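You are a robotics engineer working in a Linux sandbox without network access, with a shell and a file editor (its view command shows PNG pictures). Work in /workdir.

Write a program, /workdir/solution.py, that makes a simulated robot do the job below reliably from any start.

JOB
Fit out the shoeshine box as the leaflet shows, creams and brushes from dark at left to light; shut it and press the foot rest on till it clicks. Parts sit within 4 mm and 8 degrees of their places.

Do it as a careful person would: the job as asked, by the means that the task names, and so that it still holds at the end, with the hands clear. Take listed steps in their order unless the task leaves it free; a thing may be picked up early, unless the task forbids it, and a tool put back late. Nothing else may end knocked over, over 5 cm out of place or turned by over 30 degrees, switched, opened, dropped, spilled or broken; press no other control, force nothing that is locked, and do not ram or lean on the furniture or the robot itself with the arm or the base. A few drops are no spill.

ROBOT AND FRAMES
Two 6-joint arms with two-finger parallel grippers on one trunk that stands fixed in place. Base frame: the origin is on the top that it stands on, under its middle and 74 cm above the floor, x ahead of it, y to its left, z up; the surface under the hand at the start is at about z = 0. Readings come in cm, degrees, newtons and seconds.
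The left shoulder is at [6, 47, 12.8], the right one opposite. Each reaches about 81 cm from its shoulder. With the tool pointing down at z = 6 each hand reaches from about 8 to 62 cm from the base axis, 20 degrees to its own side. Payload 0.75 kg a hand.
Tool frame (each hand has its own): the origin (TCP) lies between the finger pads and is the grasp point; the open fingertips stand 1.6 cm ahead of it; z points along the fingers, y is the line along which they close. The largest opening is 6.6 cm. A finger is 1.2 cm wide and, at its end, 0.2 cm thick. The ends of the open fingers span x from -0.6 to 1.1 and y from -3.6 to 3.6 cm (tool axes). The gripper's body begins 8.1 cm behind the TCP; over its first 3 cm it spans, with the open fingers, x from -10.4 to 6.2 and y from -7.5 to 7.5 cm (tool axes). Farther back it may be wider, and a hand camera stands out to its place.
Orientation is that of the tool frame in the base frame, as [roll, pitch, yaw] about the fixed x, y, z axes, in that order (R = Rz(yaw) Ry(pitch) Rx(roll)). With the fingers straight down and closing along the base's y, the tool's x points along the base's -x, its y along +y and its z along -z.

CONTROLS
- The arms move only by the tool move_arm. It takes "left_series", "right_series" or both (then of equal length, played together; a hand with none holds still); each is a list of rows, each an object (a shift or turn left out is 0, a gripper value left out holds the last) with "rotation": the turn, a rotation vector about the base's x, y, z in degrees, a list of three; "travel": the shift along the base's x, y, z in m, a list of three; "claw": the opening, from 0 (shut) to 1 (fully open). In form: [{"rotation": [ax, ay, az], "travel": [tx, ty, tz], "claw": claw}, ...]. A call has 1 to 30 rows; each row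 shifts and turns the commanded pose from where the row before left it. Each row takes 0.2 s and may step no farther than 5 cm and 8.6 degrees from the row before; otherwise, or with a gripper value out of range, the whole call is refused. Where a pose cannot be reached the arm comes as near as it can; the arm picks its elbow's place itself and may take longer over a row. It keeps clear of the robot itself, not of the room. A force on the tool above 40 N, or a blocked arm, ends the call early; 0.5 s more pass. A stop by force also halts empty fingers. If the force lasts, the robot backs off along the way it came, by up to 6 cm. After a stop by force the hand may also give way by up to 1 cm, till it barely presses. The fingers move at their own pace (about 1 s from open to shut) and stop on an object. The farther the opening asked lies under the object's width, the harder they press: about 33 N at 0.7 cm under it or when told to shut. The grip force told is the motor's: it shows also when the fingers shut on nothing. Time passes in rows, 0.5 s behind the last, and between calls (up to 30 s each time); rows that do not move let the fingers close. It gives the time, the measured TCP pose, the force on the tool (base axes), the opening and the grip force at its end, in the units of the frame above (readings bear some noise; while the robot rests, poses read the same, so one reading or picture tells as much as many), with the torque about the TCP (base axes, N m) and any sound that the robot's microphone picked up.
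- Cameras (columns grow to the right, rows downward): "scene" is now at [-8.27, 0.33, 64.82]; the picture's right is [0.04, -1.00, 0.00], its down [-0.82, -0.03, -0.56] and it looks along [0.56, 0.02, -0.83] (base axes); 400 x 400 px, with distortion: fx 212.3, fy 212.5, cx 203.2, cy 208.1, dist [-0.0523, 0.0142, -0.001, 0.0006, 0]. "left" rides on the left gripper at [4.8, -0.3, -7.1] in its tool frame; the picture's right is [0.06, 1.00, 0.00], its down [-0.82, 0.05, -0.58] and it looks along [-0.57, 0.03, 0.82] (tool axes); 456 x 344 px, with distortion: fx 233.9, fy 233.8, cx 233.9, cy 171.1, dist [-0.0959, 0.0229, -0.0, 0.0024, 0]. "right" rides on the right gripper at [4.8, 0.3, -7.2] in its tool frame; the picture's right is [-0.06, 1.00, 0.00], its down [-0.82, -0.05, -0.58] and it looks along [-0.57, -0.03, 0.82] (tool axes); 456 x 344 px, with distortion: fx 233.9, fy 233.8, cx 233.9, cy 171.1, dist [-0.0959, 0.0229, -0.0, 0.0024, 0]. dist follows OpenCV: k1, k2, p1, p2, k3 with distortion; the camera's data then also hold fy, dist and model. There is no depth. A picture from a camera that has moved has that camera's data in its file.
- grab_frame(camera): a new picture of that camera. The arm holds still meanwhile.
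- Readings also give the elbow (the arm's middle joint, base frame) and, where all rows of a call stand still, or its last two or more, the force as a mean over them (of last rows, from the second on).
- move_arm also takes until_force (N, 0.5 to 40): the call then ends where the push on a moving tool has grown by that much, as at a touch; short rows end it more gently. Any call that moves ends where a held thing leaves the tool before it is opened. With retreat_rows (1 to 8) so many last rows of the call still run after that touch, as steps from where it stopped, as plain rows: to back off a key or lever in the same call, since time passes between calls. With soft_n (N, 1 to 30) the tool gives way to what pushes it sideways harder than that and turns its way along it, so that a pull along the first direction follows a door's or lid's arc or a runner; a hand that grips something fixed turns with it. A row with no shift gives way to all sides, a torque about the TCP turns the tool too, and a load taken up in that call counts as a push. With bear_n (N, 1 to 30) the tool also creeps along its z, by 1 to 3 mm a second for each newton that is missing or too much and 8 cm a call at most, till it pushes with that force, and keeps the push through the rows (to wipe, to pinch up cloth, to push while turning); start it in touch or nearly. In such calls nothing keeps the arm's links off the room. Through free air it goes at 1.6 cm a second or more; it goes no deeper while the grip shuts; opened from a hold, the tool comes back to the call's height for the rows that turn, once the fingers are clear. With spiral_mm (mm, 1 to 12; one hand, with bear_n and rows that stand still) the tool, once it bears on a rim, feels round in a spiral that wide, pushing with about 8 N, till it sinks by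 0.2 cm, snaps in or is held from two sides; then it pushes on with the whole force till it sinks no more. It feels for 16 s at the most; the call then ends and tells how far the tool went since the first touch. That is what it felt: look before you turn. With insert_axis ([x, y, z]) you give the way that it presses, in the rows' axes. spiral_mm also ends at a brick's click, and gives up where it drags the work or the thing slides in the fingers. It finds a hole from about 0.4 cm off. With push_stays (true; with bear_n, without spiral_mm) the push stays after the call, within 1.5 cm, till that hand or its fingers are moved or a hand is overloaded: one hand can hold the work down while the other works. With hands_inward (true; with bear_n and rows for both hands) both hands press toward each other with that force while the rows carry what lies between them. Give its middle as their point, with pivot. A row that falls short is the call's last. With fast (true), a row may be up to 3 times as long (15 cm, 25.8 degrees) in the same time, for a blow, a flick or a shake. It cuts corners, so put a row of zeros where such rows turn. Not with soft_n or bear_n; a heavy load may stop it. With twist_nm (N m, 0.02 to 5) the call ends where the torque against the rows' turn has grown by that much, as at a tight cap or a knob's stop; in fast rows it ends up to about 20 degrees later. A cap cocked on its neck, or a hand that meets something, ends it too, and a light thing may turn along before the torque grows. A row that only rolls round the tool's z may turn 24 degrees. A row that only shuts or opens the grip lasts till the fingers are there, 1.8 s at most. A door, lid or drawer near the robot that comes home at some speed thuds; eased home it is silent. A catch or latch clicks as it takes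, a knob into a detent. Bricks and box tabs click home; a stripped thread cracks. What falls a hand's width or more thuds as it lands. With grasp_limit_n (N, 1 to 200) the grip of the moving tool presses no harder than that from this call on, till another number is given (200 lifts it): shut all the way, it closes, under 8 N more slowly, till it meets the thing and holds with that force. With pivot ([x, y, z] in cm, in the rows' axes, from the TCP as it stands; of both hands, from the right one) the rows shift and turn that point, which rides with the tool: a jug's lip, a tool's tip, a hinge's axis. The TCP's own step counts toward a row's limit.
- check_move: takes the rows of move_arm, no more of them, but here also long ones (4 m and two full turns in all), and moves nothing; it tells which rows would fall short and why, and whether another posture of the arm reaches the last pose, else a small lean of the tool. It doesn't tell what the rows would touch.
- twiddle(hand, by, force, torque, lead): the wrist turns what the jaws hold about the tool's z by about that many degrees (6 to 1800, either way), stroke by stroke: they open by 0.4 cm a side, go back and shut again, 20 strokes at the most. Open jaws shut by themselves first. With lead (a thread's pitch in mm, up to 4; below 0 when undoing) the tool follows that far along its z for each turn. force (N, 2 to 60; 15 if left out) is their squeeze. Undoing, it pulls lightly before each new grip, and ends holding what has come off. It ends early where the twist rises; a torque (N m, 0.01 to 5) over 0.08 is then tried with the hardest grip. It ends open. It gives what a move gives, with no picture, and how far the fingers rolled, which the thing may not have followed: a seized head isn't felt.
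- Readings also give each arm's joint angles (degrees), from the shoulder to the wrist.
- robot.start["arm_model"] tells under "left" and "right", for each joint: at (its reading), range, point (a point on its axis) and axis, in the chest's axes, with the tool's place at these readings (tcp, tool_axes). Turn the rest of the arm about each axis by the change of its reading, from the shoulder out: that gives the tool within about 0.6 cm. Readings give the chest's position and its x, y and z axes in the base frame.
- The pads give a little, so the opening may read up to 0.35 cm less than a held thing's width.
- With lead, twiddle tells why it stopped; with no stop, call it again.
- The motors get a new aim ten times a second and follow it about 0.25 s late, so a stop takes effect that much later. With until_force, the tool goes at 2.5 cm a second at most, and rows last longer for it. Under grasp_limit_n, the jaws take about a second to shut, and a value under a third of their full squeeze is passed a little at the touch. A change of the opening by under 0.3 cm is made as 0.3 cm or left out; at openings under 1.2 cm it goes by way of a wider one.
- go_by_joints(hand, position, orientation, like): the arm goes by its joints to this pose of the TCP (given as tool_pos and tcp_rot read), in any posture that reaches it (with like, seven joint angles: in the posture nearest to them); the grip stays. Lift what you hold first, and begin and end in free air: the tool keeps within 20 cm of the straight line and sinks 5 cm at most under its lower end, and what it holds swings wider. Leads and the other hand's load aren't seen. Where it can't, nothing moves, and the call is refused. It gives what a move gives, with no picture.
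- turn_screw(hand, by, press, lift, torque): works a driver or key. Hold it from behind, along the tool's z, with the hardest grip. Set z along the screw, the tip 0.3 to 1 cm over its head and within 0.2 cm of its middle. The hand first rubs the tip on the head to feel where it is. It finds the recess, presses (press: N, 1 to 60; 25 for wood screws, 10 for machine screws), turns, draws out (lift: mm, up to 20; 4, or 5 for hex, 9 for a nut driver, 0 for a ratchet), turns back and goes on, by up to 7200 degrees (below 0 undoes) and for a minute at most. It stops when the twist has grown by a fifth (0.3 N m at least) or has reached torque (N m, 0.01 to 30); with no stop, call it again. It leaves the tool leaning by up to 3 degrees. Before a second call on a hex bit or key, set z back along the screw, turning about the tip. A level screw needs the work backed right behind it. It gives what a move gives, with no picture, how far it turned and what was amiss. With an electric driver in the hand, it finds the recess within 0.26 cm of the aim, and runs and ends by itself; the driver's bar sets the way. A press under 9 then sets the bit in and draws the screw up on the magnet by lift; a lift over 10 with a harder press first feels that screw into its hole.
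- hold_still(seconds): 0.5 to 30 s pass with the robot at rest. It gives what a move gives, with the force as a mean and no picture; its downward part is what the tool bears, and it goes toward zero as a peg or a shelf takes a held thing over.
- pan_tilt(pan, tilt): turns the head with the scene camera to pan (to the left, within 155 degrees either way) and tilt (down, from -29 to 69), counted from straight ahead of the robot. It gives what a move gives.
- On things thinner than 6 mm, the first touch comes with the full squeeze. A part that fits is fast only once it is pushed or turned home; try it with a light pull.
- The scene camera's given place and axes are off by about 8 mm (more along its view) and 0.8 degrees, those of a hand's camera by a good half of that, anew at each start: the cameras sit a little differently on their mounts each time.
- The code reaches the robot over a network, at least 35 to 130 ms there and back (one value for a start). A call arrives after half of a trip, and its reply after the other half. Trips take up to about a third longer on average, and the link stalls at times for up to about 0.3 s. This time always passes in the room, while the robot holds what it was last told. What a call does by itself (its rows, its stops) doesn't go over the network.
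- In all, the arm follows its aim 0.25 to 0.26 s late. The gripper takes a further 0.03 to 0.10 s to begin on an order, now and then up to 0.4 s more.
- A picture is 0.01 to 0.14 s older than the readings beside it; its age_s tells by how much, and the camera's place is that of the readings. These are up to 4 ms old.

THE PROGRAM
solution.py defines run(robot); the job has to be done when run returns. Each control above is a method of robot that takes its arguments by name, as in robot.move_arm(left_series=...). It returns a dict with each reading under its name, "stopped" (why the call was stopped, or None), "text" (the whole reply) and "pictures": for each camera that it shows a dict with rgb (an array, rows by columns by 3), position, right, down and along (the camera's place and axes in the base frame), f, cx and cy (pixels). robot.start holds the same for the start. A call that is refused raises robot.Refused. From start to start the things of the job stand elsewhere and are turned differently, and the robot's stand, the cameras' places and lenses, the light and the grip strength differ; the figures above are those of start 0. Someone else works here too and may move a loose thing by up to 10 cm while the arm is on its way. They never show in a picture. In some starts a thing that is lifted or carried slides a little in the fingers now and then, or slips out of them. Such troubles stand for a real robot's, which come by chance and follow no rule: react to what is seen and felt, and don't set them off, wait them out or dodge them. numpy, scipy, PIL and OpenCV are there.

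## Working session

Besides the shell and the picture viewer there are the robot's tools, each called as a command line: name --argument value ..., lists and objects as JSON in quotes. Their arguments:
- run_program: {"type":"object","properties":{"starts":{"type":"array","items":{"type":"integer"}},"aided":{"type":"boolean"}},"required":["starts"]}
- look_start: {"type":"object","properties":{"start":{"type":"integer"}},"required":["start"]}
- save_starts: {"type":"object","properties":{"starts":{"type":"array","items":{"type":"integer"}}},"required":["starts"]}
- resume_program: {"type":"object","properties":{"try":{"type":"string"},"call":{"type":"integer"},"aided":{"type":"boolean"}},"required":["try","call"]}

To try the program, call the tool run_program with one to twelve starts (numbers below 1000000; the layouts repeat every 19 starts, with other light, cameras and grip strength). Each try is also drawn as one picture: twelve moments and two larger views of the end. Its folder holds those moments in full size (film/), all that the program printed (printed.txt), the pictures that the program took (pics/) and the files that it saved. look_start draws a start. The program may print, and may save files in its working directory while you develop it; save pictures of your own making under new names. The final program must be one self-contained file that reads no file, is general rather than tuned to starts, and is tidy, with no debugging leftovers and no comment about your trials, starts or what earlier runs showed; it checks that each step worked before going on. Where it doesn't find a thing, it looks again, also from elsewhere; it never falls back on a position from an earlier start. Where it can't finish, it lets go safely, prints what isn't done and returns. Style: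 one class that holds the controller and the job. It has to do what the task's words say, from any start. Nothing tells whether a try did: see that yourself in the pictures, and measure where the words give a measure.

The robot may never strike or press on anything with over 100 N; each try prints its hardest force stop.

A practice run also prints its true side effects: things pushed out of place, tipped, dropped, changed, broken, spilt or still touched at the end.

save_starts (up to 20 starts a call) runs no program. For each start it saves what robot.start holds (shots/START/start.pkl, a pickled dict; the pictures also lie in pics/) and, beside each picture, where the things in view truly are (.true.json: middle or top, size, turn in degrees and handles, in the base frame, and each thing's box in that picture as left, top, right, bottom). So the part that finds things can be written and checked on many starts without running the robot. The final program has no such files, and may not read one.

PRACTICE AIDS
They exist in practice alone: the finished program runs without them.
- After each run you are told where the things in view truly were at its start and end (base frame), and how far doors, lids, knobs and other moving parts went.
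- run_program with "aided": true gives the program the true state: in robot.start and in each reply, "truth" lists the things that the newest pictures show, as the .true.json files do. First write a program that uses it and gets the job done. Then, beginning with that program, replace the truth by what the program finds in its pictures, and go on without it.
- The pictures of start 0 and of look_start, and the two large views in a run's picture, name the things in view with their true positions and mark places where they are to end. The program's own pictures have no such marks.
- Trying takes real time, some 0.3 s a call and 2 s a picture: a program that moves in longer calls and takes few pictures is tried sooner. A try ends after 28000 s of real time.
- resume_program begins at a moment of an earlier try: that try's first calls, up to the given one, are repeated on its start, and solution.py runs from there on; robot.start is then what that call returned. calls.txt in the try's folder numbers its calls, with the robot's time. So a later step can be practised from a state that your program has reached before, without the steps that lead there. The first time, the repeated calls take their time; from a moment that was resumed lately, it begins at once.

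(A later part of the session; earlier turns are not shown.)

```bash
cd /workdir; cat src/a_geo.py src/b_model.py
```

```text
"""Fit out the shoeshine box with two arms.

Lengths are in cm and angles in degrees; poses are 4 x 4 matrices. One Kalman
filter holds the poses of all things and the errors of the arms and cameras.
It is fed by fitting the edges of small solid models to the pictures. Grasps,
hand-overs and paths are searched against the same models.
"""
from collections import Counter
from functools import lru_cache
from types import SimpleNamespace

import cv2
import numpy as np
from scipy.linalg import block_diag
from scipy.spatial import ConvexHull
from scipy.spatial.transform import Rotation

HANDS = ("left", "right")
OTHER = {"left": "right", "right": "left"}
X, Y, Z = np.eye(3)


# ---------------------------------------------------------------- geometry

def pose(rotation=np.eye(3), position=(0, 0, 0)):
    rotation, position = np.asarray(rotation, float), np.asarray(position, float)
    T = np.zeros(np.broadcast_shapes(rotation.shape[:-2], position.shape[:-1]) + (4, 4))
    T[..., :3, :3], T[..., :3, 3], T[..., 3, 3] = rotation, position, 1
    return T


def turn(axis, degrees):
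    """Rotation matrices about the coordinate axis 0, 1 or 2."""
    angle = np.radians(degrees)
    R = np.zeros(np.shape(angle) + (3, 3))
    i, j = (axis + 1) % 3, (axis + 2) % 3
    R[..., axis, axis] = 1
    R[..., i, i] = R[..., j, j] = np.cos(angle)
    R[..., j, i], R[..., i, j] = np.sin(angle), -np.sin(angle)
    return R


def at(x=0.0, y=0.0, z=0.0, yaw=0.0):
    return pose(turn(2, yaw), (x, y, z))


def inv(T):
    R = np.swapaxes(T[..., :3, :3], -1, -2)
    return pose(R, -(R @ T[..., :3, 3:])[..., 0])


def apply(T, points):
    return points @ np.swapaxes(T[..., :3, :3], -1, -2) + T[..., None, :3, 3]


def shifted(T, step):
    return pose(position=step) @ T


def motion(v):
    """The pose of a small motion: a shift and a rotation vector."""
    return pose(Rotation.from_rotvec(v[3:], degrees=True).as_matrix(), v[:3])


def twist(T):
    return np.r_[T[:3, 3], Rotation.from_matrix(T[:3, :3]).as_rotvec(degrees=True)]


def adjoint(T):
    """Carries small motions from the frame T to the frame that T is given in."""
    R, A = T[:3, :3], np.zeros((6, 6))
    A[:3, :3] = A[3:, 3:] = R
    A[:3, 3:] = np.radians(np.cross(T[:3, 3], R.T).T)
    return A


def spread(doubt, frame=at()):
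    """The covariance of small motions whose parts are independent in the given frame."""
    root = adjoint(frame) * np.array(doubt)
    return root @ root.T


def unit(v):
    return v / np.maximum(norm(v), 1e-9)[..., None]


def norm(v):
    return np.linalg.norm(v, axis=-1)


def angle_between(a, b):
    return np.degrees(np.arccos(np.clip((unit(a) * unit(b)).sum(-1), -1, 1)))


# -------------------------------------------------------------- kinematics

CRANK = 11.23  # the elbow sits this far ahead of the upper arm's beam


def arm_geometry(model, chest):
    """Link lengths and joint ranges; the listed third joint does not move."""
    points, moving = np.array(model["point"]), [0, 1, 3, 4, 5, 6]
    return SimpleNamespace(
        shoulder=points[1] + chest, upper=norm(points[3] - points[1]),
        fore=norm(points[5] - points[3]), hand=norm(model["tcp"] - points[5]),
        low=np.array(model["range"])[moving, 0], high=np.array(model["range"])[moving, 1])


def links(arm, q):
    """Poses of the upper arm, the forearm and the tool for joint angles q."""
    R1 = turn(2, q[..., 0]) @ turn(1, q[..., 1])
    R2 = R1 @ turn(1, q[..., 2] - 90)
    R3 = R2 @ turn(0, q[..., 3]) @ turn(1, q[..., 4]) @ turn(0, q[..., 5]) @ turn(1, 90)
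    elbow = arm.shoulder + arm.upper * R1 @ turn(1, CRANK)[:, 2]
    tip = elbow + arm.fore * R2[..., 0] + arm.hand * R3[..., 2]
    return pose(R1, arm.shoulder), pose(R2, elbow), pose(R3, tip)


def solve(arm, T):
    """Joint angles for tool poses, with the elbow up and the wrist bent down."""
    wrist = T[..., :3, 3] - arm.hand * T[..., :3, 2] - arm.shoulder
    azimuth = np.degrees(np.arctan2(wrist[..., 1], wrist[..., 0]))
    cosine = (norm(wrist) ** 2 - arm.upper ** 2 - arm.fore ** 2) / (2 * arm.upper * arm.fore)
    bend = np.arccos(np.clip(cosine, -1, 1))
    slope = (np.arctan2(norm(wrist[..., :2]), wrist[..., 2])
             - np.arctan2(arm.fore * np.sin(bend), arm.upper + arm.fore * np.cos(bend)))
    shoulder, elbow = np.degrees(slope) - CRANK, np.degrees(bend) + CRANK
    forearm = turn(2, azimuth) @ turn(1, shoulder + elbow - 90)
    M = np.swapaxes(forearm, -1, -2) @ T[..., :3, :3] @ turn(1, -90)
    hand = (np.arctan2(M[..., 1, 0], -M[..., 2, 0]), np.arccos(np.clip(M[..., 0, 0], -1, 1)),
            np.arctan2(M[..., 0, 1], M[..., 0, 2]))
    return np.stack([azimuth, shoulder, elbow, *np.degrees(hand)], -1)


# ------------------------------------------------------------ solid models

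(BLUE, TABLE, WOOD, PALE, BLACK, BROWN, WHITE, CREAM, GREY, RED, ORANGE, BRASS,
 CARD, ROBOT) = range(14)
UNKNOWN = -1
BOARD_TOP = 0.9


def solid(corners, colour, form="hull", step=0.4):
    """A convex body: its planes, and samples of its edges with both face normals."""
    corners = np.array(corners, float)
    hull = ConvexHull(corners)
    planes, face = np.unique(np.round(hull.equations, 5) + 0.0, axis=0, return_inverse=True)
    normals, samples = planes[face.ravel(), :3], []
    for i, (triangle, neighbours) in enumerate(zip(hull.simplices, hull.neighbors)):
        for k, j in enumerate(neighbours):
            if j > i and normals[i] @ normals[j] < 0.9999:
                a, b = corners[np.delete(triangle, k)]
                count = max(1, round(norm(b - a) / step))
                samples += [(a + (b - a) * (n + 0.5) / count, unit(b - a), normals[i], normals[j])
                            for n in range(count)]
    low, high = corners.min(0), corners.max(0)
    return SimpleNamespace(planes=planes, samples=np.array(samples), colour=colour, form=form,
                           triangles=corners[hull.simplices], normals=normals,
                           centre=(low + high) / 2, half=(high - low) / 2,
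                           radius=norm(corners - (low + high) / 2).max())


def span(a):
    return (-a, a) if np.isscalar(a) else a


def spots(xs, ys, zs):
    return [(x, y, z) for x in xs for y in ys for z in zs]


def block(x, y, z, colour, step=0.4):
    return solid(spots(span(x), span(y), span(z)), colour, "block", step)


def drum(radius, z, colour, x=0.0, y=0.0, bevel=0.0):
    rings = [(radius, z[0]), (radius, z[1] - bevel), (radius - bevel, z[1])]
    corners = [(x + r * np.cos(a), y + r * np.sin(a), h)
               for a in np.radians(range(0, 360, 15)) for r, h in rings]
    return solid(corners, colour, "drum")


def shape(solids, painted=()):
    """A rigid body of several solids; painted ones are seen but have no bulk."""
    low = np.min([s.centre - s.half for s in solids], 0)
    high = np.max([s.centre + s.half for s in solids], 0)
    seen = [*solids, *painted]
    return SimpleNamespace(solids=solids, seen=seen, samples=np.vstack([s.samples for s in seen]),
                           corners=np.unique(np.vstack([s.triangles for s in solids]).reshape(-1, 3), axis=0),
                           centre=(low + high) / 2, half=(high - low) / 2)


def ribs(x, y, z, along):
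    """The two ribs of a groove for a divider that runs along x or y."""
    sides = (np.array([-0.85, -0.35]), np.array([0.35, 0.85]))
    if along == "x":
        return [block(x, y + side, z, PALE) for side in sides]
    return [block(x + side, y, z, PALE) for side in sides]


def box_shape():
    z, rib = (0.8, 7.4), (0.8, 4.8)
    return shape(
        [block(8.4, 12.9, (0, 0.8), WOOD), block((-8.4, -7.5), 12.9, z, WOOD),
         block((7.5, 8.4), 12.9, z, WOOD), block(7.5, (-12.9, -12), z, WOOD),
         block(7.5, (12, 12.9), z, WOOD), block(2.8, (-15.9, -12.9), (0, 4), WOOD),
         block(5.5, (12.9, 16.5), (0, 3), WOOD),
         *ribs(0, (-12, -11.3), rib, "y"), *ribs(0, (11.3, 12), rib, "y"),
         *ribs((6.8, 7.5), 0, rib, "x"), *ribs((-7.5, -6.8), 4, rib, "x"),
         *ribs((-7.5, -6.8), -4, rib, "x")],
        [block(1.6, (-15.15, -14.55), (3.9, 4.01), BLACK),
         *(drum(0.65, (2.9, 3.01), BLACK, x, 14.9) for x in (-3.2, 3.2))])


def jar_shape(colour):
    return shape([drum(2.27, (0, 0.9), colour), drum(2.27, (0.9, 3.0), PALE),
                  drum(2.27, (3.0, 3.7), colour), drum(2.35, (3.7, 5.2), colour, bevel=0.1)])


def brush_shape(colour, bristles):
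    bulges = 0.45 * unit(np.array(spots(*[(-1, 0, 1)] * 3)))
    back = (np.array(spots((-1.55, 1.55), (-4.55, 4.55), (2.22, 2.95)))[:, None] + bulges).reshape(-1, 3)
    return shape([solid(back, colour, "block"), block(1.63, 4.7, (0, 1.77), bristles)])


def foot_shape():
    outline = ((1.2, -5.65), (1.76, -5.1), (2.55, 2.4), (1.94, 4.56), (0.63, 5.65))
    plate = [(s * x, y, z) for s in (-1, 1) for x, y in outline for z in (1.6, 2.1)]
    return shape([block(2, (-3.6, 3.35), (0, 1.6), GREY), solid(plate, GREY),
                  block(1.9, (-2.25, -1.75), (2.1, 2.7), GREY)])


def horn_shape():
    outline = ((1.5, 0), (1.5, 2.9), (0.89, 9.9), (0.38, 10.5))
    return shape([solid([(s * x, y, z) for s in (-1, 1) for y in (-0.2, 0.2)
                         for x, z in outline], RED)])


def leaflet_shape():
    sheet = apply(pose(turn(1, -28), (8.7, 0, 0.2)),
                  np.array([(x, y, z) for x in span(0.2) for y in span(21) for z in (0, 29.7)]))
    struts = [[(x, y + d, z) for x, z in ((8.5, 0.3), (-7.5, 0.3), (-1.8, 19.5)) for d in (-0.15, 0.15)]
              for y in (-12.5, 12.5)]
    return shape([solid(sheet, CARD, "slab", step=1), block(9.65, 21, (0, 0.3), CARD, step=1),
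                  *(solid(strut, CARD, step=1) for strut in struts)])


def divider_stand(at_y):
    return shape([block(x, (y - 0.5, y + 0.5), (0, 1.1), PALE)
                  for x in ((-1.02, -0.35), (0.35, 1.02)) for y in (-at_y, at_y)])


SHAPES = {
    "table": shape([block((-12, 69), 72, (-3, 0), TABLE, step=50)]),
    "board": shape([block(16.5, 42.15, (0, BOARD_TOP), BLUE, step=1)]),
    "leaflet": leaflet_shape(),
    "box": box_shape(),
    "lid": shape([block(8.4, 12.9, (0.55, 1.25), WOOD), block(7.4, 11.9, (0, 0.55), WOOD),
                  block(2, 3.45, (1.25, 4.45), WOOD),
                  *(drum(0.37, (4.45, 5.5), BRASS, 0, y, 0.1) for y in (-2, 2))]),
    "long divider": shape([block(0.3, 11.9, (0, 4), PALE), *ribs((0.3, 1), 0, (0, 3.9), "x"),
                           *ribs((-1, -0.3), 4, (0, 3.9), "x"),
                           *ribs((-1, -0.3), -4, (0, 3.9), "x")]),
    "short divider": shape([block(0.3, 3.5, (0, 4), PALE)]),
    "black cream": jar_shape(BLACK),
    "brown cream": jar_shape(BROWN),
    "white cream": jar_shape(WHITE),
    "black brush": brush_shape(BLACK, BLACK),
    "cream brush": brush_shape(CREAM, PALE),
    "foot rest": foot_shape(),
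    "dauber": shape([drum(0.58, (0, 6.2), ORANGE), drum(1.25, (6.2, 7.55), ORANGE),
                     drum(1.18, (7.55, 9.1), GREY, bevel=0.25)]),
    "shoe horn": horn_shape(),
}
STANDS = {
    "long divider": divider_stand(9.5),
    "short divider": divider_stand(2.5),
    "dauber": shape([drum(1.3, (0, 2), PALE)]),
    "shoe horn": shape([block(2.3, 1, (0, 2.1), PALE)]),
}
# Room that is left alone: over the board while things on it are unknown, and the table beside it.
OVER_BOARD = shape([block(16.5, 42.15, (0, 11.5), UNKNOWN, step=50)])
BESIDE_BOARD = shape([block(25, y, (0, 7), UNKNOWN, step=50) for y in ((-80, -49), (49, 80))])

# Sections of a finger: z, the range in x, and the range in y from its tip's pad outward.
FINGER = np.array([(1.6, -0.11, 0.89, 0.0, 0.15), (-4.4, -2.3, 2.1, 0.62, 2.75),
                   (-8.1, -2.3, 2.1, 0.3, 2.2)])
PINCH = np.array([0.35, 0, 1.1])  # the middle of the fingers' hold, in the tool frame
TIP = np.array([0.39, 0, 1.6])
WIDEST = 6.61
PALM = (((-2, 2), (-7.5, 7.5), (-10.3, -8.1)), ((-10.4, -2), (-2.4, 2.4), (-13, -8.3)),
        ((2, 6.2), (-1.6, 1.6), (-11, -8.3)), ((-3, 3), (-3, 3), (-22, -10.3)))
UPPER_ARM = (((-2.3, 2.3), (-3, 3), (5, 32.3)), ((2.3, 8.5), (-3, 3), (27.7, 32.3)))
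FOREARM = (((0, 30), (-2.7, 2.7), (-2.5, 2.5)),)


@lru_cache(maxsize=256)
def fingers_shape(width, grown=0.0, sections=3):
    """The fingers at an opening, in the tool frame."""
    sections = FINGER[:sections] + grown * np.array([1, -1, 1, -1, 1])
    fingers = [solid([(x, side * (width / 2 + y), z) for z, *s in sections for x in s[:2] for y in s[2:]],
                     ROBOT, step=0.25) for side in (-1, 1)]
    knuckles = [block((0, 2.75), side * (width / 2 + np.array([1, 4.5])), (-7, -4.05), ROBOT) for side in (-1, 1)]
    return shape(fingers, knuckles if grown else ())


@lru_cache(maxsize=16)
def link_shape(blocks, grown=0.0):
    return shape([block(*(np.add(side, (-grown, grown)) for side in sides), ROBOT, step=50)
                  for sides in blocks])


def filling(blocks):
    """Balls (x, y, z, radius) that fill some blocks."""
    balls = []
    for low, high in np.swapaxes(np.array(blocks, float), 1, 2):
        radius = (high - low).min() / 2
        axes = [np.linspace(a + radius, b - radius, max(2, int((b - a) / radius / 1.3 + 0.3)))
                if b - a > 2.6 * radius else [(a + b) / 2] for a, b in zip(low, high)]
        balls += [(x, y, z, 1.15 * radius) for x in axes[0] for y in axes[1] for z in axes[2]]
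    return np.array(balls)


def finger_filling():
    """Balls along the finger on the +y side, its pad at y = 0."""
    balls = []
    for z in (1.5, 1.1, 0.6, 0.1, -0.5, -1.1, -1.8, -2.6, -3.5, -4.4, -5.6, -7):
        x0, x1, y0, y1 = (np.interp(-z, -FINGER[:, 0], column) for column in FINGER[:, 1:].T)
        radius = (y1 - y0) / 2
        balls += [(x, y0 + radius, z, radius) for x in np.linspace(x0 + radius, x1 - radius, 3)]
        balls += [(x, y1 - 0.08, z, 0.08) for x in (x0 + 0.08, x1 - 0.08)]
    return np.array(balls)


FINGER_BALLS, PALM_BALLS = finger_filling(), filling(PALM)
UPPER_BALLS, FORE_BALLS = filling(UPPER_ARM), filling(FOREARM)


def finger_balls(width):
    """The balls of both fingers, one set for each opening given."""
    finger = FINGER_BALLS + np.asarray(width)[..., None, None] * (0, 0.5, 0, 0)
    return np.concatenate([finger, finger * (1, -1, 1, 1)], -2)


def distance(body, points):
    """Signed distance of points from a solid; for a hull, a lower bound of it."""
    if body.form in ("hull", "slab"):
        d = points @ body.planes[:, :3].T + body.planes[:, 3]
    else:
        d = np.abs(points - body.centre) - body.half
    if body.form == "hull":
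        return d.max(-1)
    if body.form == "drum":
        d = np.c_[norm(points[:, :2] - body.centre[:2]) - body.half[0], d[:, 2]]
    return norm(np.maximum(d, 0)) + np.minimum(d.max(-1), 0)


def clearance(obstacles, poses, balls, limit):
    """For each pose, the room (up to limit) between its balls and a list of (shape, pose)."""
    centres = apply(poses, balls[..., :3])
    points = centres.reshape(-1, 3)
    radii = np.broadcast_to(balls[..., 3], centres.shape[:-1]).ravel()
    room = np.full(len(points), float(limit))
    columns, reach = np.ascontiguousarray(points.T), radii + limit
    for body, T in obstacles:
        centre, half = apply(T, body.centre)[0], np.abs(T[:3, :3]) @ body.half
        near = np.nonzero(np.abs(columns[2] - centre[2]) < half[2] + reach)[0]
        for k in (1, 0):
            near = near[np.abs(columns[k, near] - centre[k]) < half[k] + reach[near]]
        local, size, far = (points[near] - T[:3, 3]) @ T[:3, :3], radii[near], reach[near]
        for part in body.solids if len(near) else ():
            k = part.half.argmin()
            close = np.nonzero(np.abs(local[:, k] - part.centre[k]) < part.half[k] + far)[0]
            gap = distance(part, local[close]) - size[close]
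            room[near[close]] = np.minimum(room[near[close]], gap)
    return room.reshape(centres.shape[:-1]).min(-1)
```

```bash
cd /workdir; cat src/c_vision.py
```

```text
# ------------------------------------------------------------------ vision

# Log colours are handled as brightness and two opponent hues.
OPPONENT = np.array([(1 / 3, 1 / 3, 1 / 3), (0.9, 0, -0.9), (-0.6, 1.2, -0.6)], np.float32).T
DARK_OFFSET = 14
NEAR = 19  # pixels to a cm from which on a thing counts as near
GLOSS = 1.0  # how much brighter a black face may look where it mirrors a light
# For each colour: the mean of these three, their spread, and how the first hue changes
# with the brightness. The last row is for UNKNOWN.
COLOURS = np.array([
    (4.71, -0.26, 0.02, 0.25, 0.06, 0.025, -0.02),
    (5.13, 0.38, 0.11, 0.31, 0.11, 0.04, -0.35),
    (4.34, 0.66, -0.02, 0.47, 0.16, 0.04, -0.28),
    (4.70, 0.50, 0.12, 0.52, 0.10, 0.035, -0.28),
    (4.00, 0.09, 0.01, 0.52, 0.09, 0.03, -0.03),
    (4.70, 0.66, -0.05, 0.39, 0.14, 0.07, -0.55),
    (5.40, 0.02, 0.02, 0.22, 0.06, 0.025, -0.22),
    (5.33, 0.12, 0.05, 0.20, 0.06, 0.025, -0.43),
    (3.80, 0.06, 0.01, 0.46, 0.08, 0.025, -0.05),
    (4.19, 1.20, -0.60, 0.30, 0.20, 0.12, -0.15),
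    (4.60, 0.79, 0.13, 0.35, 0.10, 0.04, -0.20),
    (4.10, 1.20, 0.40, 0.50, 0.30, 0.22, -0.04),
    (5.04, 0.10, 0.03, 0.40, 0.08, 0.03, -0.15),
    (3.67, 0.11, 0.03, 0.60, 0.10, 0.03, -0.02),
    (4.70, 0.25, 0.04, 0.70, 0.40, 0.12, 0.00)], np.float32)


def camera(picture):
    rgb = picture["rgb"].astype(np.float32) + DARK_OFFSET
    grey = rgb.mean(2)
    smooth = (cv2.GaussianBlur(grey, (0, 0), 0.5)[..., None]
              + cv2.GaussianBlur(rgb - grey[..., None], (0, 0), 0.9))
    axes = Rotation.from_matrix(np.c_[picture["right"], picture["down"], picture["along"]])
    return SimpleNamespace(
        image=np.maximum(smooth, 5), size=np.array(grey.shape[::-1]), tint=np.zeros(3),
        focal=np.array([picture["f"], picture.get("fy", picture["f"])]),
        middle=np.array([picture["cx"], picture["cy"]]),
        lens=np.array(picture.get("dist", np.zeros(5)), float),
        given=pose(axes.as_matrix(), picture["position"]))


def halved(cam):
    """The picture at half its resolution, for things so near that the models are too coarse."""
    image = cv2.resize(cam.image, None, fx=0.5, fy=0.5, interpolation=cv2.INTER_AREA)
    return SimpleNamespace(image=image, size=cam.size // 2, focal=cam.focal / 2, middle=cam.middle / 2 - 0.25,
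                           lens=cam.lens)


def distort(cam, m):
    k1, k2, p1, p2, k3 = cam.lens
    x, y = m[..., 0], m[..., 1]
    r2 = np.minimum(x * x + y * y, 4)
    radial = 1 + r2 * (k1 + r2 * (k2 + r2 * k3))
    return np.stack([x * radial + 2 * p1 * x * y + p2 * (r2 + 2 * x * x),
                     y * radial + 2 * p2 * x * y + p1 * (r2 + 2 * y * y)], -1)


def project(cam, points):
    return distort(cam, points[..., :2] / np.maximum(points[..., 2:], 0.5)) * cam.focal + cam.middle


def rays(cam, pixels):
    m = wanted = (pixels - cam.middle) / cam.focal
    for _ in range(5):
        m = m + wanted - distort(cam, m)
    return unit(np.c_[m, np.ones(len(m))])


def in_picture(cam, points, margin=3):
    pixels = project(cam, points)
    return (points[..., 2] > 2) & ((pixels > margin) & (pixels < cam.size - 1 - margin)).all(-1)


def cast(items, directions):
    """Distance, colour and normal where rays first meet a list of (shape, pose)."""
    depth = np.full(len(directions), 1e3)
    colour, normal = np.full(len(directions), UNKNOWN), np.zeros((len(directions), 3))
    for body, T in items:
        eye, R = inv(T)[:3, 3], T[:3, :3]
        among = rays_near(directions, apply(T, body.centre)[0], norm(body.half))
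        local = directions[among] @ R
        for part in body.seen if len(among) else ():
            near = rays_near(local, part.centre - eye, part.radius)
            if not len(near):
                continue
            rate = local[near] @ part.planes[:, :3].T + 1e-12
            t = -(part.planes[:, :3] @ eye + part.planes[:, 3]) / rate
            entries = np.where(rate < 0, t, -1e9)
            first, index = entries.max(1), among[near]
            hit = (first > 0) & (first < np.where(rate > 0, t, 1e9).min(1)) & (first < depth[index])
            index = index[hit]
            depth[index], colour[index] = first[hit], part.colour
            normal[index] = part.planes[entries[hit].argmax(1), :3] @ R.T
    return depth, colour, normal


def rays_near(directions, centre, radius):
    along = directions @ centre
    return np.nonzero((centre @ centre - along ** 2 < radius ** 2) & (along > -radius))[0]


def trace(cam, body, T, others):
    """The edges of a body that should show: points, pixels, normals, colours, Jacobian."""
    point, direction, face_a, face_b = np.swapaxes(body.samples, 0, 1)
    to_eye = inv(T)[:3, 3] - point
    a, b = (face_a * to_eye).sum(1), (face_b * to_eye).sum(1)
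    crease = (a > 0) & (b > 0) & ((face_a * face_b).sum(1) < 0.6)
    keep = ((a * b < 0) | crease) & in_picture(cam, apply(T, point))
    point, direction = point[keep], direction[keep]
    seen = apply(T, point)
    pixel = project(cam, seen)
    rates = np.stack([project(cam, apply(T, point + 0.01 * e)) - pixel for e in np.eye(3)], -1) * 100
    tangent = np.einsum("nij,nj->ni", rates, direction)
    normal = unit(tangent)[:, ::-1] * (-1, 1)
    sides = rays(cam, np.r_[pixel - 0.3 * normal, pixel + 0.3 * normal])
    depth, colour, facing = (v.reshape(2, len(pixel), *v.shape[1:])
                             for v in cast([(body, T), *others], sides))
    shows = ((colour[0] != colour[1]) | ((facing[0] * facing[1]).sum(1) < 0.8)
             | (np.abs(depth[0] - depth[1]) > 0.6))
    keep = (shows & (np.abs(depth.min(0) - norm(seen)) < 0.15 + 0.005 * norm(seen))
            & (norm(tangent) > 0.25 * cam.focal[0] / norm(seen)))
    if body.seen[0].colour != ROBOT:
        keep &= (colour != ROBOT).all(0)
    slope = np.einsum("nij,ni->nj", rates, normal)
    return SimpleNamespace(pixel=pixel[keep], normal=normal[keep], colour=colour[:, keep],
                           length=norm(tangent[keep]),
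                           jacobian=np.c_[slope, np.radians(np.cross(point, slope))][keep])


def contrasts(cam, edges, reach):
    """How strongly the expected change of colour shows at offsets across each edge."""
    offsets = np.arange(-reach - 1, reach + 1.01, 0.5)
    profile = 0
    for aside in (-1.2, 0, 1.2):
        start = edges.pixel + aside * edges.normal[:, ::-1] * (1, -1)
        p = (start[:, None] + offsets[:, None] * edges.normal[:, None]).astype(np.float32)
        profile += cv2.remap(cam.image, p[..., 0], p[..., 1], cv2.INTER_LINEAR,
                             borderMode=cv2.BORDER_REPLICATE) / 3
    profile = (np.log(profile) if reach > 5 else profile / profile.mean(1, keepdims=True)) @ OPPONENT
    change = 0.5 * (profile[:, 4:] - profile[:, :-4]) + profile[:, 3:-1] - profile[:, 1:-3]
    a, b = edges.colour
    expected, size = COLOURS[b, :3] - COLOURS[a, :3], norm(change)
    known = (a != UNKNOWN) & (b != UNKNOWN) & (norm(expected) > 0.3)
    shining = expected + np.outer(1 * (b == BLACK) - (a == BLACK), (GLOSS, 0, 0))
    match = np.einsum("nok,snk->sno", change, unit(np.array([expected, shining]))).max(0)
    contrast = np.where(known[:, None], 0.8 * np.maximum(match, 0) + 0.2 * size * (match > -0.3 * size), size)
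    return offsets[2:-2], contrast, np.where(known, 1.0, 0.6) * np.minimum(edges.length * 0.1, 1)


def saturate(contrast):
    return contrast ** 2 / (contrast ** 2 + 0.04)


def search(J, offsets, contrast, weight, rounds=5, tries=1200):
    """Cross-entropy search for the best fit, with a unit Gaussian prior."""
    gain = saturate(contrast)
    gain = ((gain - 0.7 * gain.mean(1, keepdims=True)) * weight[:, None]).astype(np.float32)
    random, mean, spread = np.random.default_rng(0), np.zeros(6), np.eye(6)
    for _ in range(rounds):
        u = np.r_[[mean], random.multivariate_normal(mean, spread, tries)]
        blur = max(1.0, 0.5 * np.sqrt(((J @ spread) * J).sum(1).mean()))
        index = np.clip(np.round((u @ J.T - offsets[0]) * 2).astype(int), 0, len(offsets) - 1)
        score = cv2.GaussianBlur(gain, (0, 0), blur, sigmaY=0.01)[np.arange(len(J)), index].sum(1)
        best = u[np.argsort(0.15 * (u ** 2).sum(1) - 100 * score / (weight.sum() + 10))[:tries // 25]]
        mean, spread = best.mean(0), 1.3 * np.cov(best.T) + 1e-6 * np.eye(6)
    return mean


def refine(J, offsets, contrast, weight, u, widths):
    """Robust least squares onto the nearest contrast peaks; gives the data's information."""
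    a, b, c = contrast[:, :-2], contrast[:, 1:-1], contrast[:, 2:]
    is_peak = (b > a) & (b >= c)
    order = np.argsort(-b * is_peak, 1)[:, :5]
    place = offsets[1:-1] + 0.25 * (a - c) / np.minimum(a - 2 * b + c, -1e-6) * is_peak
    place, height = (np.take_along_axis(v, order, 1) for v in (place, saturate(b * is_peak)))
    step = np.zeros(6)
    for width in widths:
        share = height * np.exp(-0.5 * ((place - (J @ step)[:, None]) / width) ** 2)
        share *= (weight / (3 * width ** 2) / (share.sum(1) + 0.15))[:, None]
        information = (J.T * share.sum(1)) @ J
        step = np.linalg.solve(information + np.eye(6), J.T @ (share * place).sum(1) - u)
    found = (height * np.exp(-0.5 * (place - (J @ step)[:, None]) ** 2)).max(1)
    return u + step, information, found


def align(cam, body, T, covariance, others):
    """Fit a body, expected at pose T in the camera's frame, to the picture's edges.

    The result's small motion is root @ u, where u has a unit Gaussian prior."""
    values, vectors = np.linalg.eigh(covariance)
    root, u = vectors * np.sqrt(np.maximum(values, 1e-10)), np.zeros(6)
    edges = trace(cam, body, T, others)
    if len(edges.pixel) < 12:
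        return None
    if np.median(edges.length) > NEAR and body.seen[0].colour != ROBOT:
        return align(halved(cam), body, T, covariance, others)
    J = edges.jacobian @ root
    doubt = np.percentile(norm(J), 80)
    if doubt > 1.5:
        u = search(J, *contrasts(cam, edges, int(min(3 * doubt + 4, 40))))
    for reach, widths in ((6, (2.2, 2.2, 1.6, 1.6, 1.2)), (4, (1.5, 1.2, 1, 0.8, 0.8, 0.8)))[int(doubt < 0.7):]:
        if u.any():
            edges = trace(cam, body, T @ motion(root @ u), others)
        if len(edges.pixel) < 12:
            return None
        offsets, contrast, weight = contrasts(cam, edges, reach)
        u, information, edges.found = refine(edges.jacobian @ root, offsets, contrast, weight, u, widths)
    return SimpleNamespace(root=root, u=u, information=information, pose=T @ motion(root @ u),
                           quality=edges.found @ weight / weight.sum(), amount=weight.sum(), edges=edges)
```

```bash
cd /workdir; cat src/d_find.py src/e_plan.py
```

```text
# ---------------------------------------------------------- finding things

def grid(low, high, step):
    return np.stack(np.meshgrid(*(np.arange(a, b, step) for a, b in zip(low, high))), -1).reshape(-1, 2)


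def misfit(cam, pixels, colour):
    """How the colours at some pixels differ from the expected ones, and the usual spread of that."""
    column, row = np.round(pixels).astype(int).T
    error = np.log(cam.image[row, column]) @ OPPONENT - COLOURS[colour, :3]
    error[:, 1] -= COLOURS[colour, 6] * error[:, 0]
    return error - cam.tint, COLOURS[colour, 3:6]


def likelihood(cam, pixels, colour):
    """Log density of the colours at some pixels, with a floor for whatever is not modelled."""
    error, usual = misfit(cam, pixels, colour)
    return np.log(np.exp(-0.5 * ((error / usual) ** 2).sum(-1)) / usual.prod(-1) + 12)


def balance(cam, items):
    """Estimate the picture's exposure and colour cast from the things that are known."""
    pixels = grid((4, 4), cam.size - 4, 8)
    colour = cast(items, rays(cam, pixels))[1]
    known = (colour != UNKNOWN) & (colour != ROBOT)
    for slack in (3, 2, 1.5, 1):
        error, usual = misfit(cam, pixels[known], colour[known])
        weight = np.exp(-0.5 * ((error / usual / slack) ** 2).sum(1))[:, None] / usual ** 2
        prior = 30 / np.array([0.25, 0.07, 0.02]) ** 2
        cam.tint = cam.tint + ((weight * error).sum(0) - prior * cam.tint) / (weight.sum(0) + prior)


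def evidence(cam, body, T, others):
    """Compare the picture with and without a body.

    Gives the mean gain in log likelihood, the number of pixels, and the share of it that shows."""
    points = apply(T, body.corners)
    pixels = np.clip(project(cam, points), 0, cam.size - 1)
    low, high = pixels.min(0), pixels.max(0)
    step = max(1, round(np.sqrt(np.prod(high - low) / 1200)))
    pixels = grid(np.ceil(low), high, step)
    directions = rays(cam, pixels)
    depth, colour, _ = cast([(body, T)], directions)
    pixels, directions, depth, colour = (v[colour != UNKNOWN] for v in (pixels, directions, depth, colour))
    behind, other, _ = cast(others, directions)
    shows = depth < behind + 0.05
    gain = likelihood(cam, pixels[shows], colour[shows]) - likelihood(cam, pixels[shows], other[shows])
    inside = in_picture(cam, apply(T, body.samples[::3, 0]), 0).mean()
    return SimpleNamespace(gain=gain.sum() / (len(gain) + 1), pixels=len(gain) * step ** 2,
                           share=inside * len(gain) / (len(shows) + 1))


def surprises(cam, items):
    """For every second pixel: how much better each colour explains it than the known things do."""
    pixels = grid((0, 0), cam.size, 2)
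    directions = rays(cam, pixels)
    depth, colour, _ = cast(items, directions)
    gains = np.array([likelihood(cam, pixels, each) for each in range(ROBOT)]) - likelihood(cam, pixels, colour)
    return SimpleNamespace(directions=directions, depth=depth, gains=gains * (colour != ROBOT), colour=colour)


def skin(body, random, count=500):
    """Evenly spread points on a body's surface, with their normals and colours."""
    triangles, normals = (np.vstack([getattr(s, key) for s in body.solids]) for key in ("triangles", "normals"))
    colours = np.concatenate([[s.colour] * len(s.normals) for s in body.solids])
    areas = norm(np.cross(triangles[:, 1] - triangles[:, 0], triangles[:, 2] - triangles[:, 0]))
    k = random.choice(len(areas), count, p=areas / areas.sum())
    points = np.einsum("nk,nkj->nj", random.dirichlet((1, 1, 1), count), triangles[k])
    bare = np.min([distance(s, points + 0.05 * normals[k]) for s in body.solids], 0) > 0
    return SimpleNamespace(points=points[bare], normals=normals[k][bare], colours=colours[k][bare])


def colour_scores(cam, surprise, surface, poses, count):
    """How much of the picture a body would explain at each of many poses in the camera's frame."""
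    points = apply(poses, surface.points[:count])
    ranges = norm(points)
    facing = -(surface.normals[:count] @ np.swapaxes(poses[:, :3, :3], 1, 2) * points).sum(-1) / ranges
    cells = np.round(project(cam, points) / 2).astype(int)
    size = (cam.size + 1) // 2
    inside = ((cells >= 0) & (cells < size)).all(-1) & (points[..., 2] > 2)
    cells = (cells[..., 1] * size[0] + cells[..., 0]) * inside
    shows = inside & (ranges < surprise.depth[cells] + 0.8) & (facing > 0)
    return (surprise.gains[surface.colours[:count], cells] * shows * facing / ranges ** 2).mean(1)


def candidates(cam, view, surprise, body, rests, ground, count=3):
    """The likeliest poses of a body that lies in one of some attitudes, turned about z, on the ground."""
    random, W, eye = np.random.default_rng(0), inv(view), view[:3, 3]
    surface, size = skin(body, random), norm(body.half)
    directions = surprise.directions @ view[:3, :3].T
    floors = ground(eye + surprise.depth[:, None] * directions, 6)
    weights = np.maximum(surprise.gains - 1, 0)[surface.colours[:30]].mean(0) * np.isfinite(floors) + 1e-12
    seeds = random.choice(len(weights), 5000, p=weights / weights.sum())
    poses = pose(turn(2, random.uniform(0, 360, len(seeds)))) @ random.choice(rests, len(seeds))
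    anchors = apply(poses, random.choice(surface.points, (len(seeds), 1)))[:, 0]
    reach = (anchors[:, 2] + np.maximum(floors[seeds], 0) - eye[2]) / np.minimum(directions[seeds, 2], -0.05)
    poses = shifted(poses, (eye + reach[:, None] * directions[seeds] - anchors) * (1, 1, 0))
    for stride, samples, kept in ((0.16, 60, 40), (0.09, 100, 24), (0.05, 150, 12), (0.025, 250, 6), (0, 400, count)):
        centres = apply(poses, body.centre[None])[:, 0]
        floors = ground(centres, 0)
        laid = shifted(poses, np.maximum(floors, 0)[:, None] * Z)
        costs = np.where(np.isfinite(floors), -colour_scores(cam, surprise, surface, W @ laid, samples), np.inf)
        marks = np.c_[centres, 0.3 * np.abs(poses[:, :3, :3] @ body.half)]
        best = spaced(marks, np.where(costs < 0, costs, np.inf), kept, 0.3 * size)
        if not stride or not len(best):
            return laid[best]
        steps = random.normal(size=(30, len(best), 3)) * stride * (np.arange(30) > 0)[:, None, None]
        poses = slid(body, poses[best], steps * (size, size, 80)).reshape(-1, 4, 4)


@lru_cache(maxsize=None)
def rests_of(kind):
    """The poses in which a part can lie on the plane z = 0; half of them are upright."""
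    body = SHAPES[kind]
    planes = np.unique(np.round(ConvexHull(body.corners).equations, 3) + 0.0, axis=0)
    gaps = planes[:, :3] @ body.centre + planes[:, 3]
    feet = body.centre - gaps[:, None] * planes[:, :3]
    outside = (feet @ planes[:, :3].T + planes[:, 3] + 0.01 > 0).sum(1) > 1
    rests = [pose(Rotation.align_vectors(-Z, plane[:3])[0].as_matrix(), -plane[3] * Z) for plane in planes[~outside]]
    return np.array(rests + [at()] * len(rests))


def slid(body, T, steps):
    """Poses of a body after shifts along x and y and turns about the vertical through its middle."""
    centre = apply(T, body.centre[None])[..., 0, :]
    return shifted(pose(turn(2, steps[..., 2])) @ shifted(T, -centre), centre + steps * (1, 1, 0))


def polish(view, surprise, body, T):
    """Slide a body to where its outline covers most of what is unexplained."""
    W, size = inv(view), norm(body.half)
    cells = rays_near(surprise.directions, apply(W @ T, body.centre)[0], 1.3 * size)
    cells = np.random.default_rng(0).permutation(cells)[:5000]

    def covered(place):
        depth, colour, _ = cast([(body, W @ place)], surprise.directions[cells])
        return surprise.gains[colour, cells] @ ((colour != UNKNOWN) & (depth < surprise.depth[cells] + 0.5))

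    best, stride = covered(T), 0.1
    for _ in range(20):
        trials = slid(body, T, np.r_[np.eye(3), -np.eye(3)] * stride * (size, size, 60))
        scores = [covered(trial) for trial in trials]
        if max(scores) > best:
            best, T = max(scores), trials[np.argmax(scores)]
        elif stride < 0.03:
            break
        else:
            stride /= 2
    return T


def spaced(marks, costs, count, apart):
    """The indices of some cheap choices whose marks lie apart."""
    costs, chosen = costs.copy(), []
    while len(chosen) < count and np.isfinite(costs.min()):
        chosen.append(costs.argmin())
        costs[norm(marks - marks[chosen[-1]]) < apart] = np.inf
    return np.array(chosen, int)


def lying(body, T, doubt):
    """The covariance of a body's pose from its doubt along and about the base's axes."""
    return spread(doubt, inv(T) @ at(*apply(T, body.centre)[0]))


def judge(cam, view, body, rest, others):
    """Fit a body near a pose in the base frame, and rate the fit by its edges and its colours."""
    slack = 0.3 + 0.03 * norm(body.half)
    fit = align(cam, body, inv(view) @ rest, lying(body, rest, (slack, slack, 0.3, 1.2, 1.2, 4)), others)
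    if fit:
        fit.rest, fit.seen = rest, evidence(cam, body, fit.pose, others)
        fit.score = fit.quality ** 2 * np.clip(fit.seen.gain + 0.5, 0, 4) * np.sqrt(fit.seen.pixels)
    return fit


def find(cam, view, surprise, body, rests, ground, others):
    """The best fit of a body that rests somewhere in a picture, tried both ways round."""
    fits, size = [], norm(body.half)
    for rank, T in enumerate(candidates(cam, view, surprise, body, rests, ground)):
        for turned in slid(body, T, np.outer((0, 180), Z)):
            rest = polish(view, surprise, body, turned) if size > 20 or not rank else turned
            fits.append(judge(cam, view, body, rest, others))
    return max(filter(None, fits), key=lambda fit: fit.score, default=None)


def convincing(fit, kind):
    least = 0.33 if kind == "leaflet" else 0.48
    return bool(fit) and fit.quality > least and fit.seen.gain > 0.3 and fit.seen.share > 0.55 and fit.score > 20


# ---------------------------------------------------------------- planning

def handling(turns, pinches, gate=0.0, askew=0.0, drops=(0.1,), tilts=((0, 0),)):
    """How a kind of part is handled.

    turns: in how many ways, about its z, it looks the same.
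    pinches: (closing axis, width, cost, points) of the places where it can be held.
    gate: the height over its seat at which it enters a groove or hole.
    askew: how far it is turned to pass the box's rim.
    drops, tilts: the heights and the tilts (axis, degrees) at which it may be let go."""
    releases = [(pose(turn(axis, tilt), (0, 0, drop + 2 * np.radians(abs(tilt)))),
                 drop * (0.3 if gate else 1) + 0.04 * abs(tilt))
                for drop in drops for axis, tilt in tilts]
    return SimpleNamespace(turns=pose(turn(2, np.arange(turns) * 360 / turns)), pinches=pinches,
                           gate=gate, askew=askew, releases=releases)


def edgewise(ys):
    """Pinches for a divider that lies on its side."""
    return (2, 4, FALLEN, spots((-0.55, 0.55), ys, [2]))


FALLEN = 3.0  # the cost of a pinch that is meant for a part that has fallen over
JAR = handling(24, [(0, 4.7, 0.1, [(0, 0, 4.3)]), (0, 4.54, 0, [(0, 0, 2.4)]), (0, 4.54, FALLEN, [(0, 0, 0.9)])],
               drops=(0.1, 0.5))
BRUSH = handling(2, [(0, 4, 0, spots([0], (-3.6, -2.4, -1.2, 0, 1.2, 2.4, 3.6), [2.7])),
                     (2, 3.4, FALLEN, spots([0], (-3, 0, 3), [1.7]))],
                 drops=(0.1, 0.5, 0.9), tilts=[(1, tilt) for tilt in (0, -3, 3, -6, 6)])
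HANDLING = {
    "long divider": handling(1, [(0, 0.6, 0, spots([0], (-10.5, -9, -7.5, -6.5, 6.5, 7.5, 9, 10.5), (2, 2.8))),
                                 (2, 4, FALLEN, spots([0], (-10, -6.5, -2, 2, 6.5, 10), [2]))],
                             gate=4.1, askew=15, drops=(0.1, 1.5)),
    "short divider": handling(2, [(0, 0.6, 0, spots([0], (-2.6, -1.3, 0, 1.3, 2.6), (2, 2.8))), edgewise((-2, 0, 2))],
                              gate=4.1, drops=(0.1, 1.5)),
    "black cream": JAR, "brown cream": JAR, "white cream": JAR,
    "black brush": BRUSH, "cream brush": BRUSH,
    "lid": handling(2, [(0, 4, 0, spots([0], (-1, 0, 1), [2.8]))], gate=0.55, drops=(0,)),
    "foot rest": handling(1, [(0, 4, 0, spots([0], (-2.6, -1.8), [1.1])), (0, 5, 0.5, spots([0], (1.4, 2.2), [1.5])),
                              (2, 2.1, FALLEN, spots([0], (0, 2), [1.05]))], gate=1.05, drops=(0.3,)),
    "dauber": handling(24, [(0, 2.5, 0, [(0, 0, 6.9)]), (0, 1.16, 0.5, [(0, 0, 4)])],
                       gate=2.5, drops=(0.1, 1)),
    "shoe horn": handling(2, [(1, 0.4, 0, spots([0], [0], (3.5, 5, 6.5, 8, 9.2))),
                              (0, 3, FALLEN, spots([0], (-0.65, 0.65), [2]))], gate=3.5, drops=(0.1, 1.5)),
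}
# The leaflet's steps: the part, what it sits on, and its place there.
STEPS = (
    ("long divider", "box", at(0, 0, 0.8)),
    ("short divider", "box", at(-3.9, -4, 0.8, 90)),
    ("short divider", "box", at(-3.9, 4, 0.8, 90)),
    ("short divider", "box", at(3.9, 0, 0.8, 90)),
    ("black cream", "box", at(-3.9, -8.1, 0.8)),
    ("brown cream", "box", at(-3.9, 0, 0.8)),
    ("white cream", "box", at(-3.9, 8.1, 0.8)),
    ("black brush", "box", at(3.9, -6.15, 0.8)),
    ("cream brush", "box", at(3.9, 6.15, 0.8)),
    ("lid", "box", at(0, 0, 6.85)),
    ("foot rest", "lid", at(0, 0, 4.45)),
    ("dauber", "box", at(-3.2, 14.9, 0.5)),
    ("dauber", "box", at(3.2, 14.9, 0.5)),
    ("shoe horn", "box", at(0, -14.85, 0.5)),
)
WANTED = Counter(["board", "leaflet", "box"] + [kind for kind, _, _ in STEPS])

LOWEST = np.array([-170, -60, 27, -168, 12, -168])
HIGHEST = np.array([170, 67, 150, 168, 108, 168])
EASY = np.array([10, 6, 14, 15, 15, 15])  # a joint this far inside its range costs nothing
LEVERS = np.array([1, 1, 0.8, 0.35, 0.35, 0.25])  # cm that the hand moves for a degree
ARM_ROOM, PALM_ROOM = (1.0, 3.0), (0.7, 2.2)  # the least room, and ample room
STANDOFF = 6.0
HANDOVER_COST = 2.5
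SKEW_COST = 0.2


def strain(room, least, ample):
    """Nothing with ample room, 1 with the least that is allowed, infinite below that."""
    return np.where(room < least, np.inf, (np.maximum(ample - room, 0) / (ample - least)) ** 2)


def posture_cost(q):
    return strain(np.minimum(q - LOWEST, HIGHEST - q), 0, EASY).sum(-1)


def arm_clearance(obstacles, upper, fore):
    return np.minimum(clearance(obstacles, upper, UPPER_BALLS, ARM_ROOM[1]),
                      clearance(obstacles, fore, FORE_BALLS, ARM_ROOM[1]))


def reach_cost(arm, stations, width, obstacles, finger_room):
    """The cost of the worst of some tool poses, for many such sets (the first index is the station's)."""
    q = solve(arm, np.array(stations))
    leaps = np.abs(np.diff(q, axis=0)).max((0, 2), initial=0) > 45
    costs = posture_cost(q) + np.where(leaps, np.inf, 0)
    width = np.broadcast_to(width, q.shape[1])
    for angles, cost in zip(q, costs):
        for check in (
                lambda k: strain(arm_clearance(obstacles, *links(arm, angles[k])[:2]), *ARM_ROOM),
                lambda k: strain(clearance(obstacles, links(arm, angles[k])[2], PALM_BALLS, PALM_ROOM[1]), *PALM_ROOM),
                lambda k: strain(clearance(obstacles, links(arm, angles[k])[2], finger_balls(width[k]),
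                                           finger_room[1]), *finger_room)):
            left = np.isfinite(costs).all(0)
            cost[left] += check(left)
    return costs.max(0)


@lru_cache(maxsize=None)
def grasps(kind):
    """Tool poses in the part's frame that hold it, with their widths and costs."""
    poses, widths, costs, body = [], [], [], SHAPES[kind]
    for axis, width, cost, points in HANDLING[kind].pinches:
        facing = np.roll(np.eye(3), axis - 1, 0) @ turn(1, np.arange(0, 360, 10))
        for point in points:
            for flip in (0, 180):
                poses += list(pose(facing @ turn(2, flip), point) @ at(*-PINCH))
                widths += [width] * len(facing)
                costs += [cost + 0.08 * norm(point - body.centre)] * len(facing)
    poses, widths, costs, itself = np.array(poses), np.array(widths), np.array(costs), [(body, at())]
    keep = ((clearance(itself, poses, finger_balls(widths + 0.7), 1) > 0.25)
            & (clearance(itself, poses, PALM_BALLS, 2) > 1))
    return SimpleNamespace(poses=poses[keep], widths=widths[keep], costs=costs[keep])


@lru_cache(maxsize=None)
def all_grasps(kind):
    """The same for each of the turns in which the part looks alike."""
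    table, turns = grasps(kind), HANDLING[kind].turns
    return SimpleNamespace(poses=(turns[:, None] @ table.poses).reshape(-1, 4, 4),
                           widths=np.tile(table.widths, len(turns)), costs=np.tile(table.costs, len(turns)))


def varied(poses, costs, count, apart=2.5):
    """The indices of some cheap tool poses that differ from each other."""
    return spaced(apply(poses, np.array([PINCH, PINCH, PINCH, (2, 0, -6)])).reshape(-1, 12), costs, count, apart)


def backed(T, length):
    return T @ at(z=-length)


def picking_cost(arm, tools, widths, obstacles, rise):
    """For each tool pose, the least cost of picking there, and the pose, a little askew if need be."""
    best, where = np.full(len(tools), np.inf), tools.copy()
    pinches = apply(tools, PINCH[None])[:, 0]
    for skew in (0, -5, 5, -10, 10):
        T = shifted(at(yaw=skew) @ shifted(tools, -pinches), pinches)
        stations = [T, backed(T, STANDOFF / 2), backed(T, STANDOFF), shifted(T, rise * Z)]
        cost = SKEW_COST * abs(skew) + reach_cost(arm, stations, widths + 0.6, obstacles, (0.15, 0.9))
        better = cost < best
        best[better], where[better] = cost[better], T[better]
    return best, where


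def placing_cost(arm, kind, seat, rise, grips, widths, obstacles):
    """For each grip, the least cost of putting the part on its seat, and the pose to let go in."""
    turns = HANDLING[kind].turns
    best, where = np.full(len(grips), np.inf), np.zeros((len(grips), 4, 4))
    for release, extra in HANDLING[kind].releases:
        tools = ((release @ turns)[:, None] @ grips).reshape(-1, 4, 4)
        stations = [seat @ shifted(tools, height * Z) for height in np.array([0, 0.4, 1]) * (rise - release[2, 3])]
        cost = extra + reach_cost(arm, stations, np.tile(widths + 0.4, len(turns)), obstacles, (0.05, 0.6))
        cost = cost.reshape(len(turns), -1) + (0.3 * np.arange(2)[:, None] if len(turns) == 2 else 0)
        better = cost.min(0) < best
        best[better], where[better] = cost.min(0)[better], (release @ turns)[cost.argmin(0)][better]
    return best, where


def sharing_cost(grip, width, others, widths):
    """The cost of a second hand taking hold beside a first that then draws back."""
    first = [(body, backed(grip, back)) for back in (0, STANDOFF)
             for body in (fingers_shape(round(width + 1, 1)), link_shape(PALM))]
    cost = np.zeros(len(others))
    for back in (0, STANDOFF):
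        left = np.isfinite(cost)
        cost[left] += strain(clearance(first, backed(others[left], back), PALM_BALLS, 3.5), 1.5, 3.5)
        left = np.isfinite(cost)
        cost[left] += strain(clearance(first, backed(others[left], back), finger_balls(widths[left] + 1.2), 1.5), 0.5, 1.5)
    return cost


@lru_cache(maxsize=None)
def sharing_row(kind, k):
    """For each grasp of a kind, the cost of sharing the part with grasp k."""
    table, every = grasps(kind), all_grasps(kind)
    costs = sharing_cost(table.poses[k], table.widths[k], every.poses, every.widths)
    return costs.reshape(-1, len(table.poses)).min(0)


def relay_cost(kind, onward):
    """For each grasp, the cost of handing over to another hand whose grasps cost this much."""
    table = grasps(kind)
    rows = [onward[k] + sharing_row(kind, k) for k in varied(table.poses, onward, 12, 4)]
    return HANDOVER_COST + table.costs + np.min(rows + [np.full(len(onward), np.inf)], 0)


@lru_cache(maxsize=1)
def attitudes():
    return Rotation.random(1500, random_state=0).as_matrix()


def meeting(giver, grip, taker, other, places, obstacles):
    """The least cost of a hand-over at one of some places, and the part's pose there."""
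    parts = pose(attitudes()[:, None], places).reshape(-1, 4, 4) @ at(*-(grip[:3, 3] + other[:3, 3]) / 2)
    sides = ((giver, grip), (taker, other))
    ease = 0.02 * parts[:, 2, 3] + 0.002 * angle_between(parts[:, :3, 2], Z)
    rough = ease + sum(posture_cost(solve(arm, backed(parts @ G, back))) for arm, G in sides for back in (0, STANDOFF))
    few = np.argsort(rough)[:150]
    cost = ease[few] + sum(reach_cost(arm, [parts[few] @ G, backed(parts[few] @ G, STANDOFF)], WIDEST, obstacles, (3, 5))
                           for arm, G in sides)
    return cost.min(), parts[few[cost.argmin()]]


def viewpoints(mount, target, distances, tilts):
    """Tool poses from which the hand's camera has a point in the free part of its picture."""
    toward = turn(2, np.arange(0, 360, 20))[:, None] @ turn(1, 180 - np.array(tilts))
    eyes = pose(toward, target).reshape(-1, 1, 4, 4) @ pose(position=-np.outer(distances, Z))
    return eyes.reshape(-1, 1, 4, 4) @ pose(turn(2, np.arange(0, 360, 20)) @ turn(0, -15)) @ inv(mount)


def resample(points, lengths, shares):
    along = np.r_[0, np.cumsum(lengths + 1e-9)]
    return np.stack([np.interp(shares * along[-1], along, column) for column in points.T], -1)


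def best_route(arm, routes, load, obstacles):
    """Of some routes through joint space with the same ends, the roomiest short one."""
    lengths = norm(np.diff(routes, axis=1) * LEVERS)
    count = int(lengths.sum(1).max() / 2.5) + 8
    q = np.array([resample(route, steps, np.linspace(0, 1, count)) for route, steps in zip(routes, lengths)])
    upper, fore, tool = links(arm, q)
    cost = 0.02 * lengths.sum(1) + np.where((q < LOWEST - 5) | (q > HIGHEST + 2), np.inf, 0).sum((1, 2))
    for room, least, ample in ((arm_clearance(obstacles, upper, fore), 1.2, ARM_ROOM[1]),
                               (clearance(obstacles, tool, PALM_BALLS, 4), 1.5, 4),
                               (clearance(obstacles, tool, load, 4), 1.5, 4)):
        least = min(least, room[0, [0, -1]].min() - 0.2)
        cost += strain(room, least, ample).mean(1) * lengths.sum(1) * 0.5
    return routes[cost.argmin()] if np.isfinite(cost.min()) else None
```

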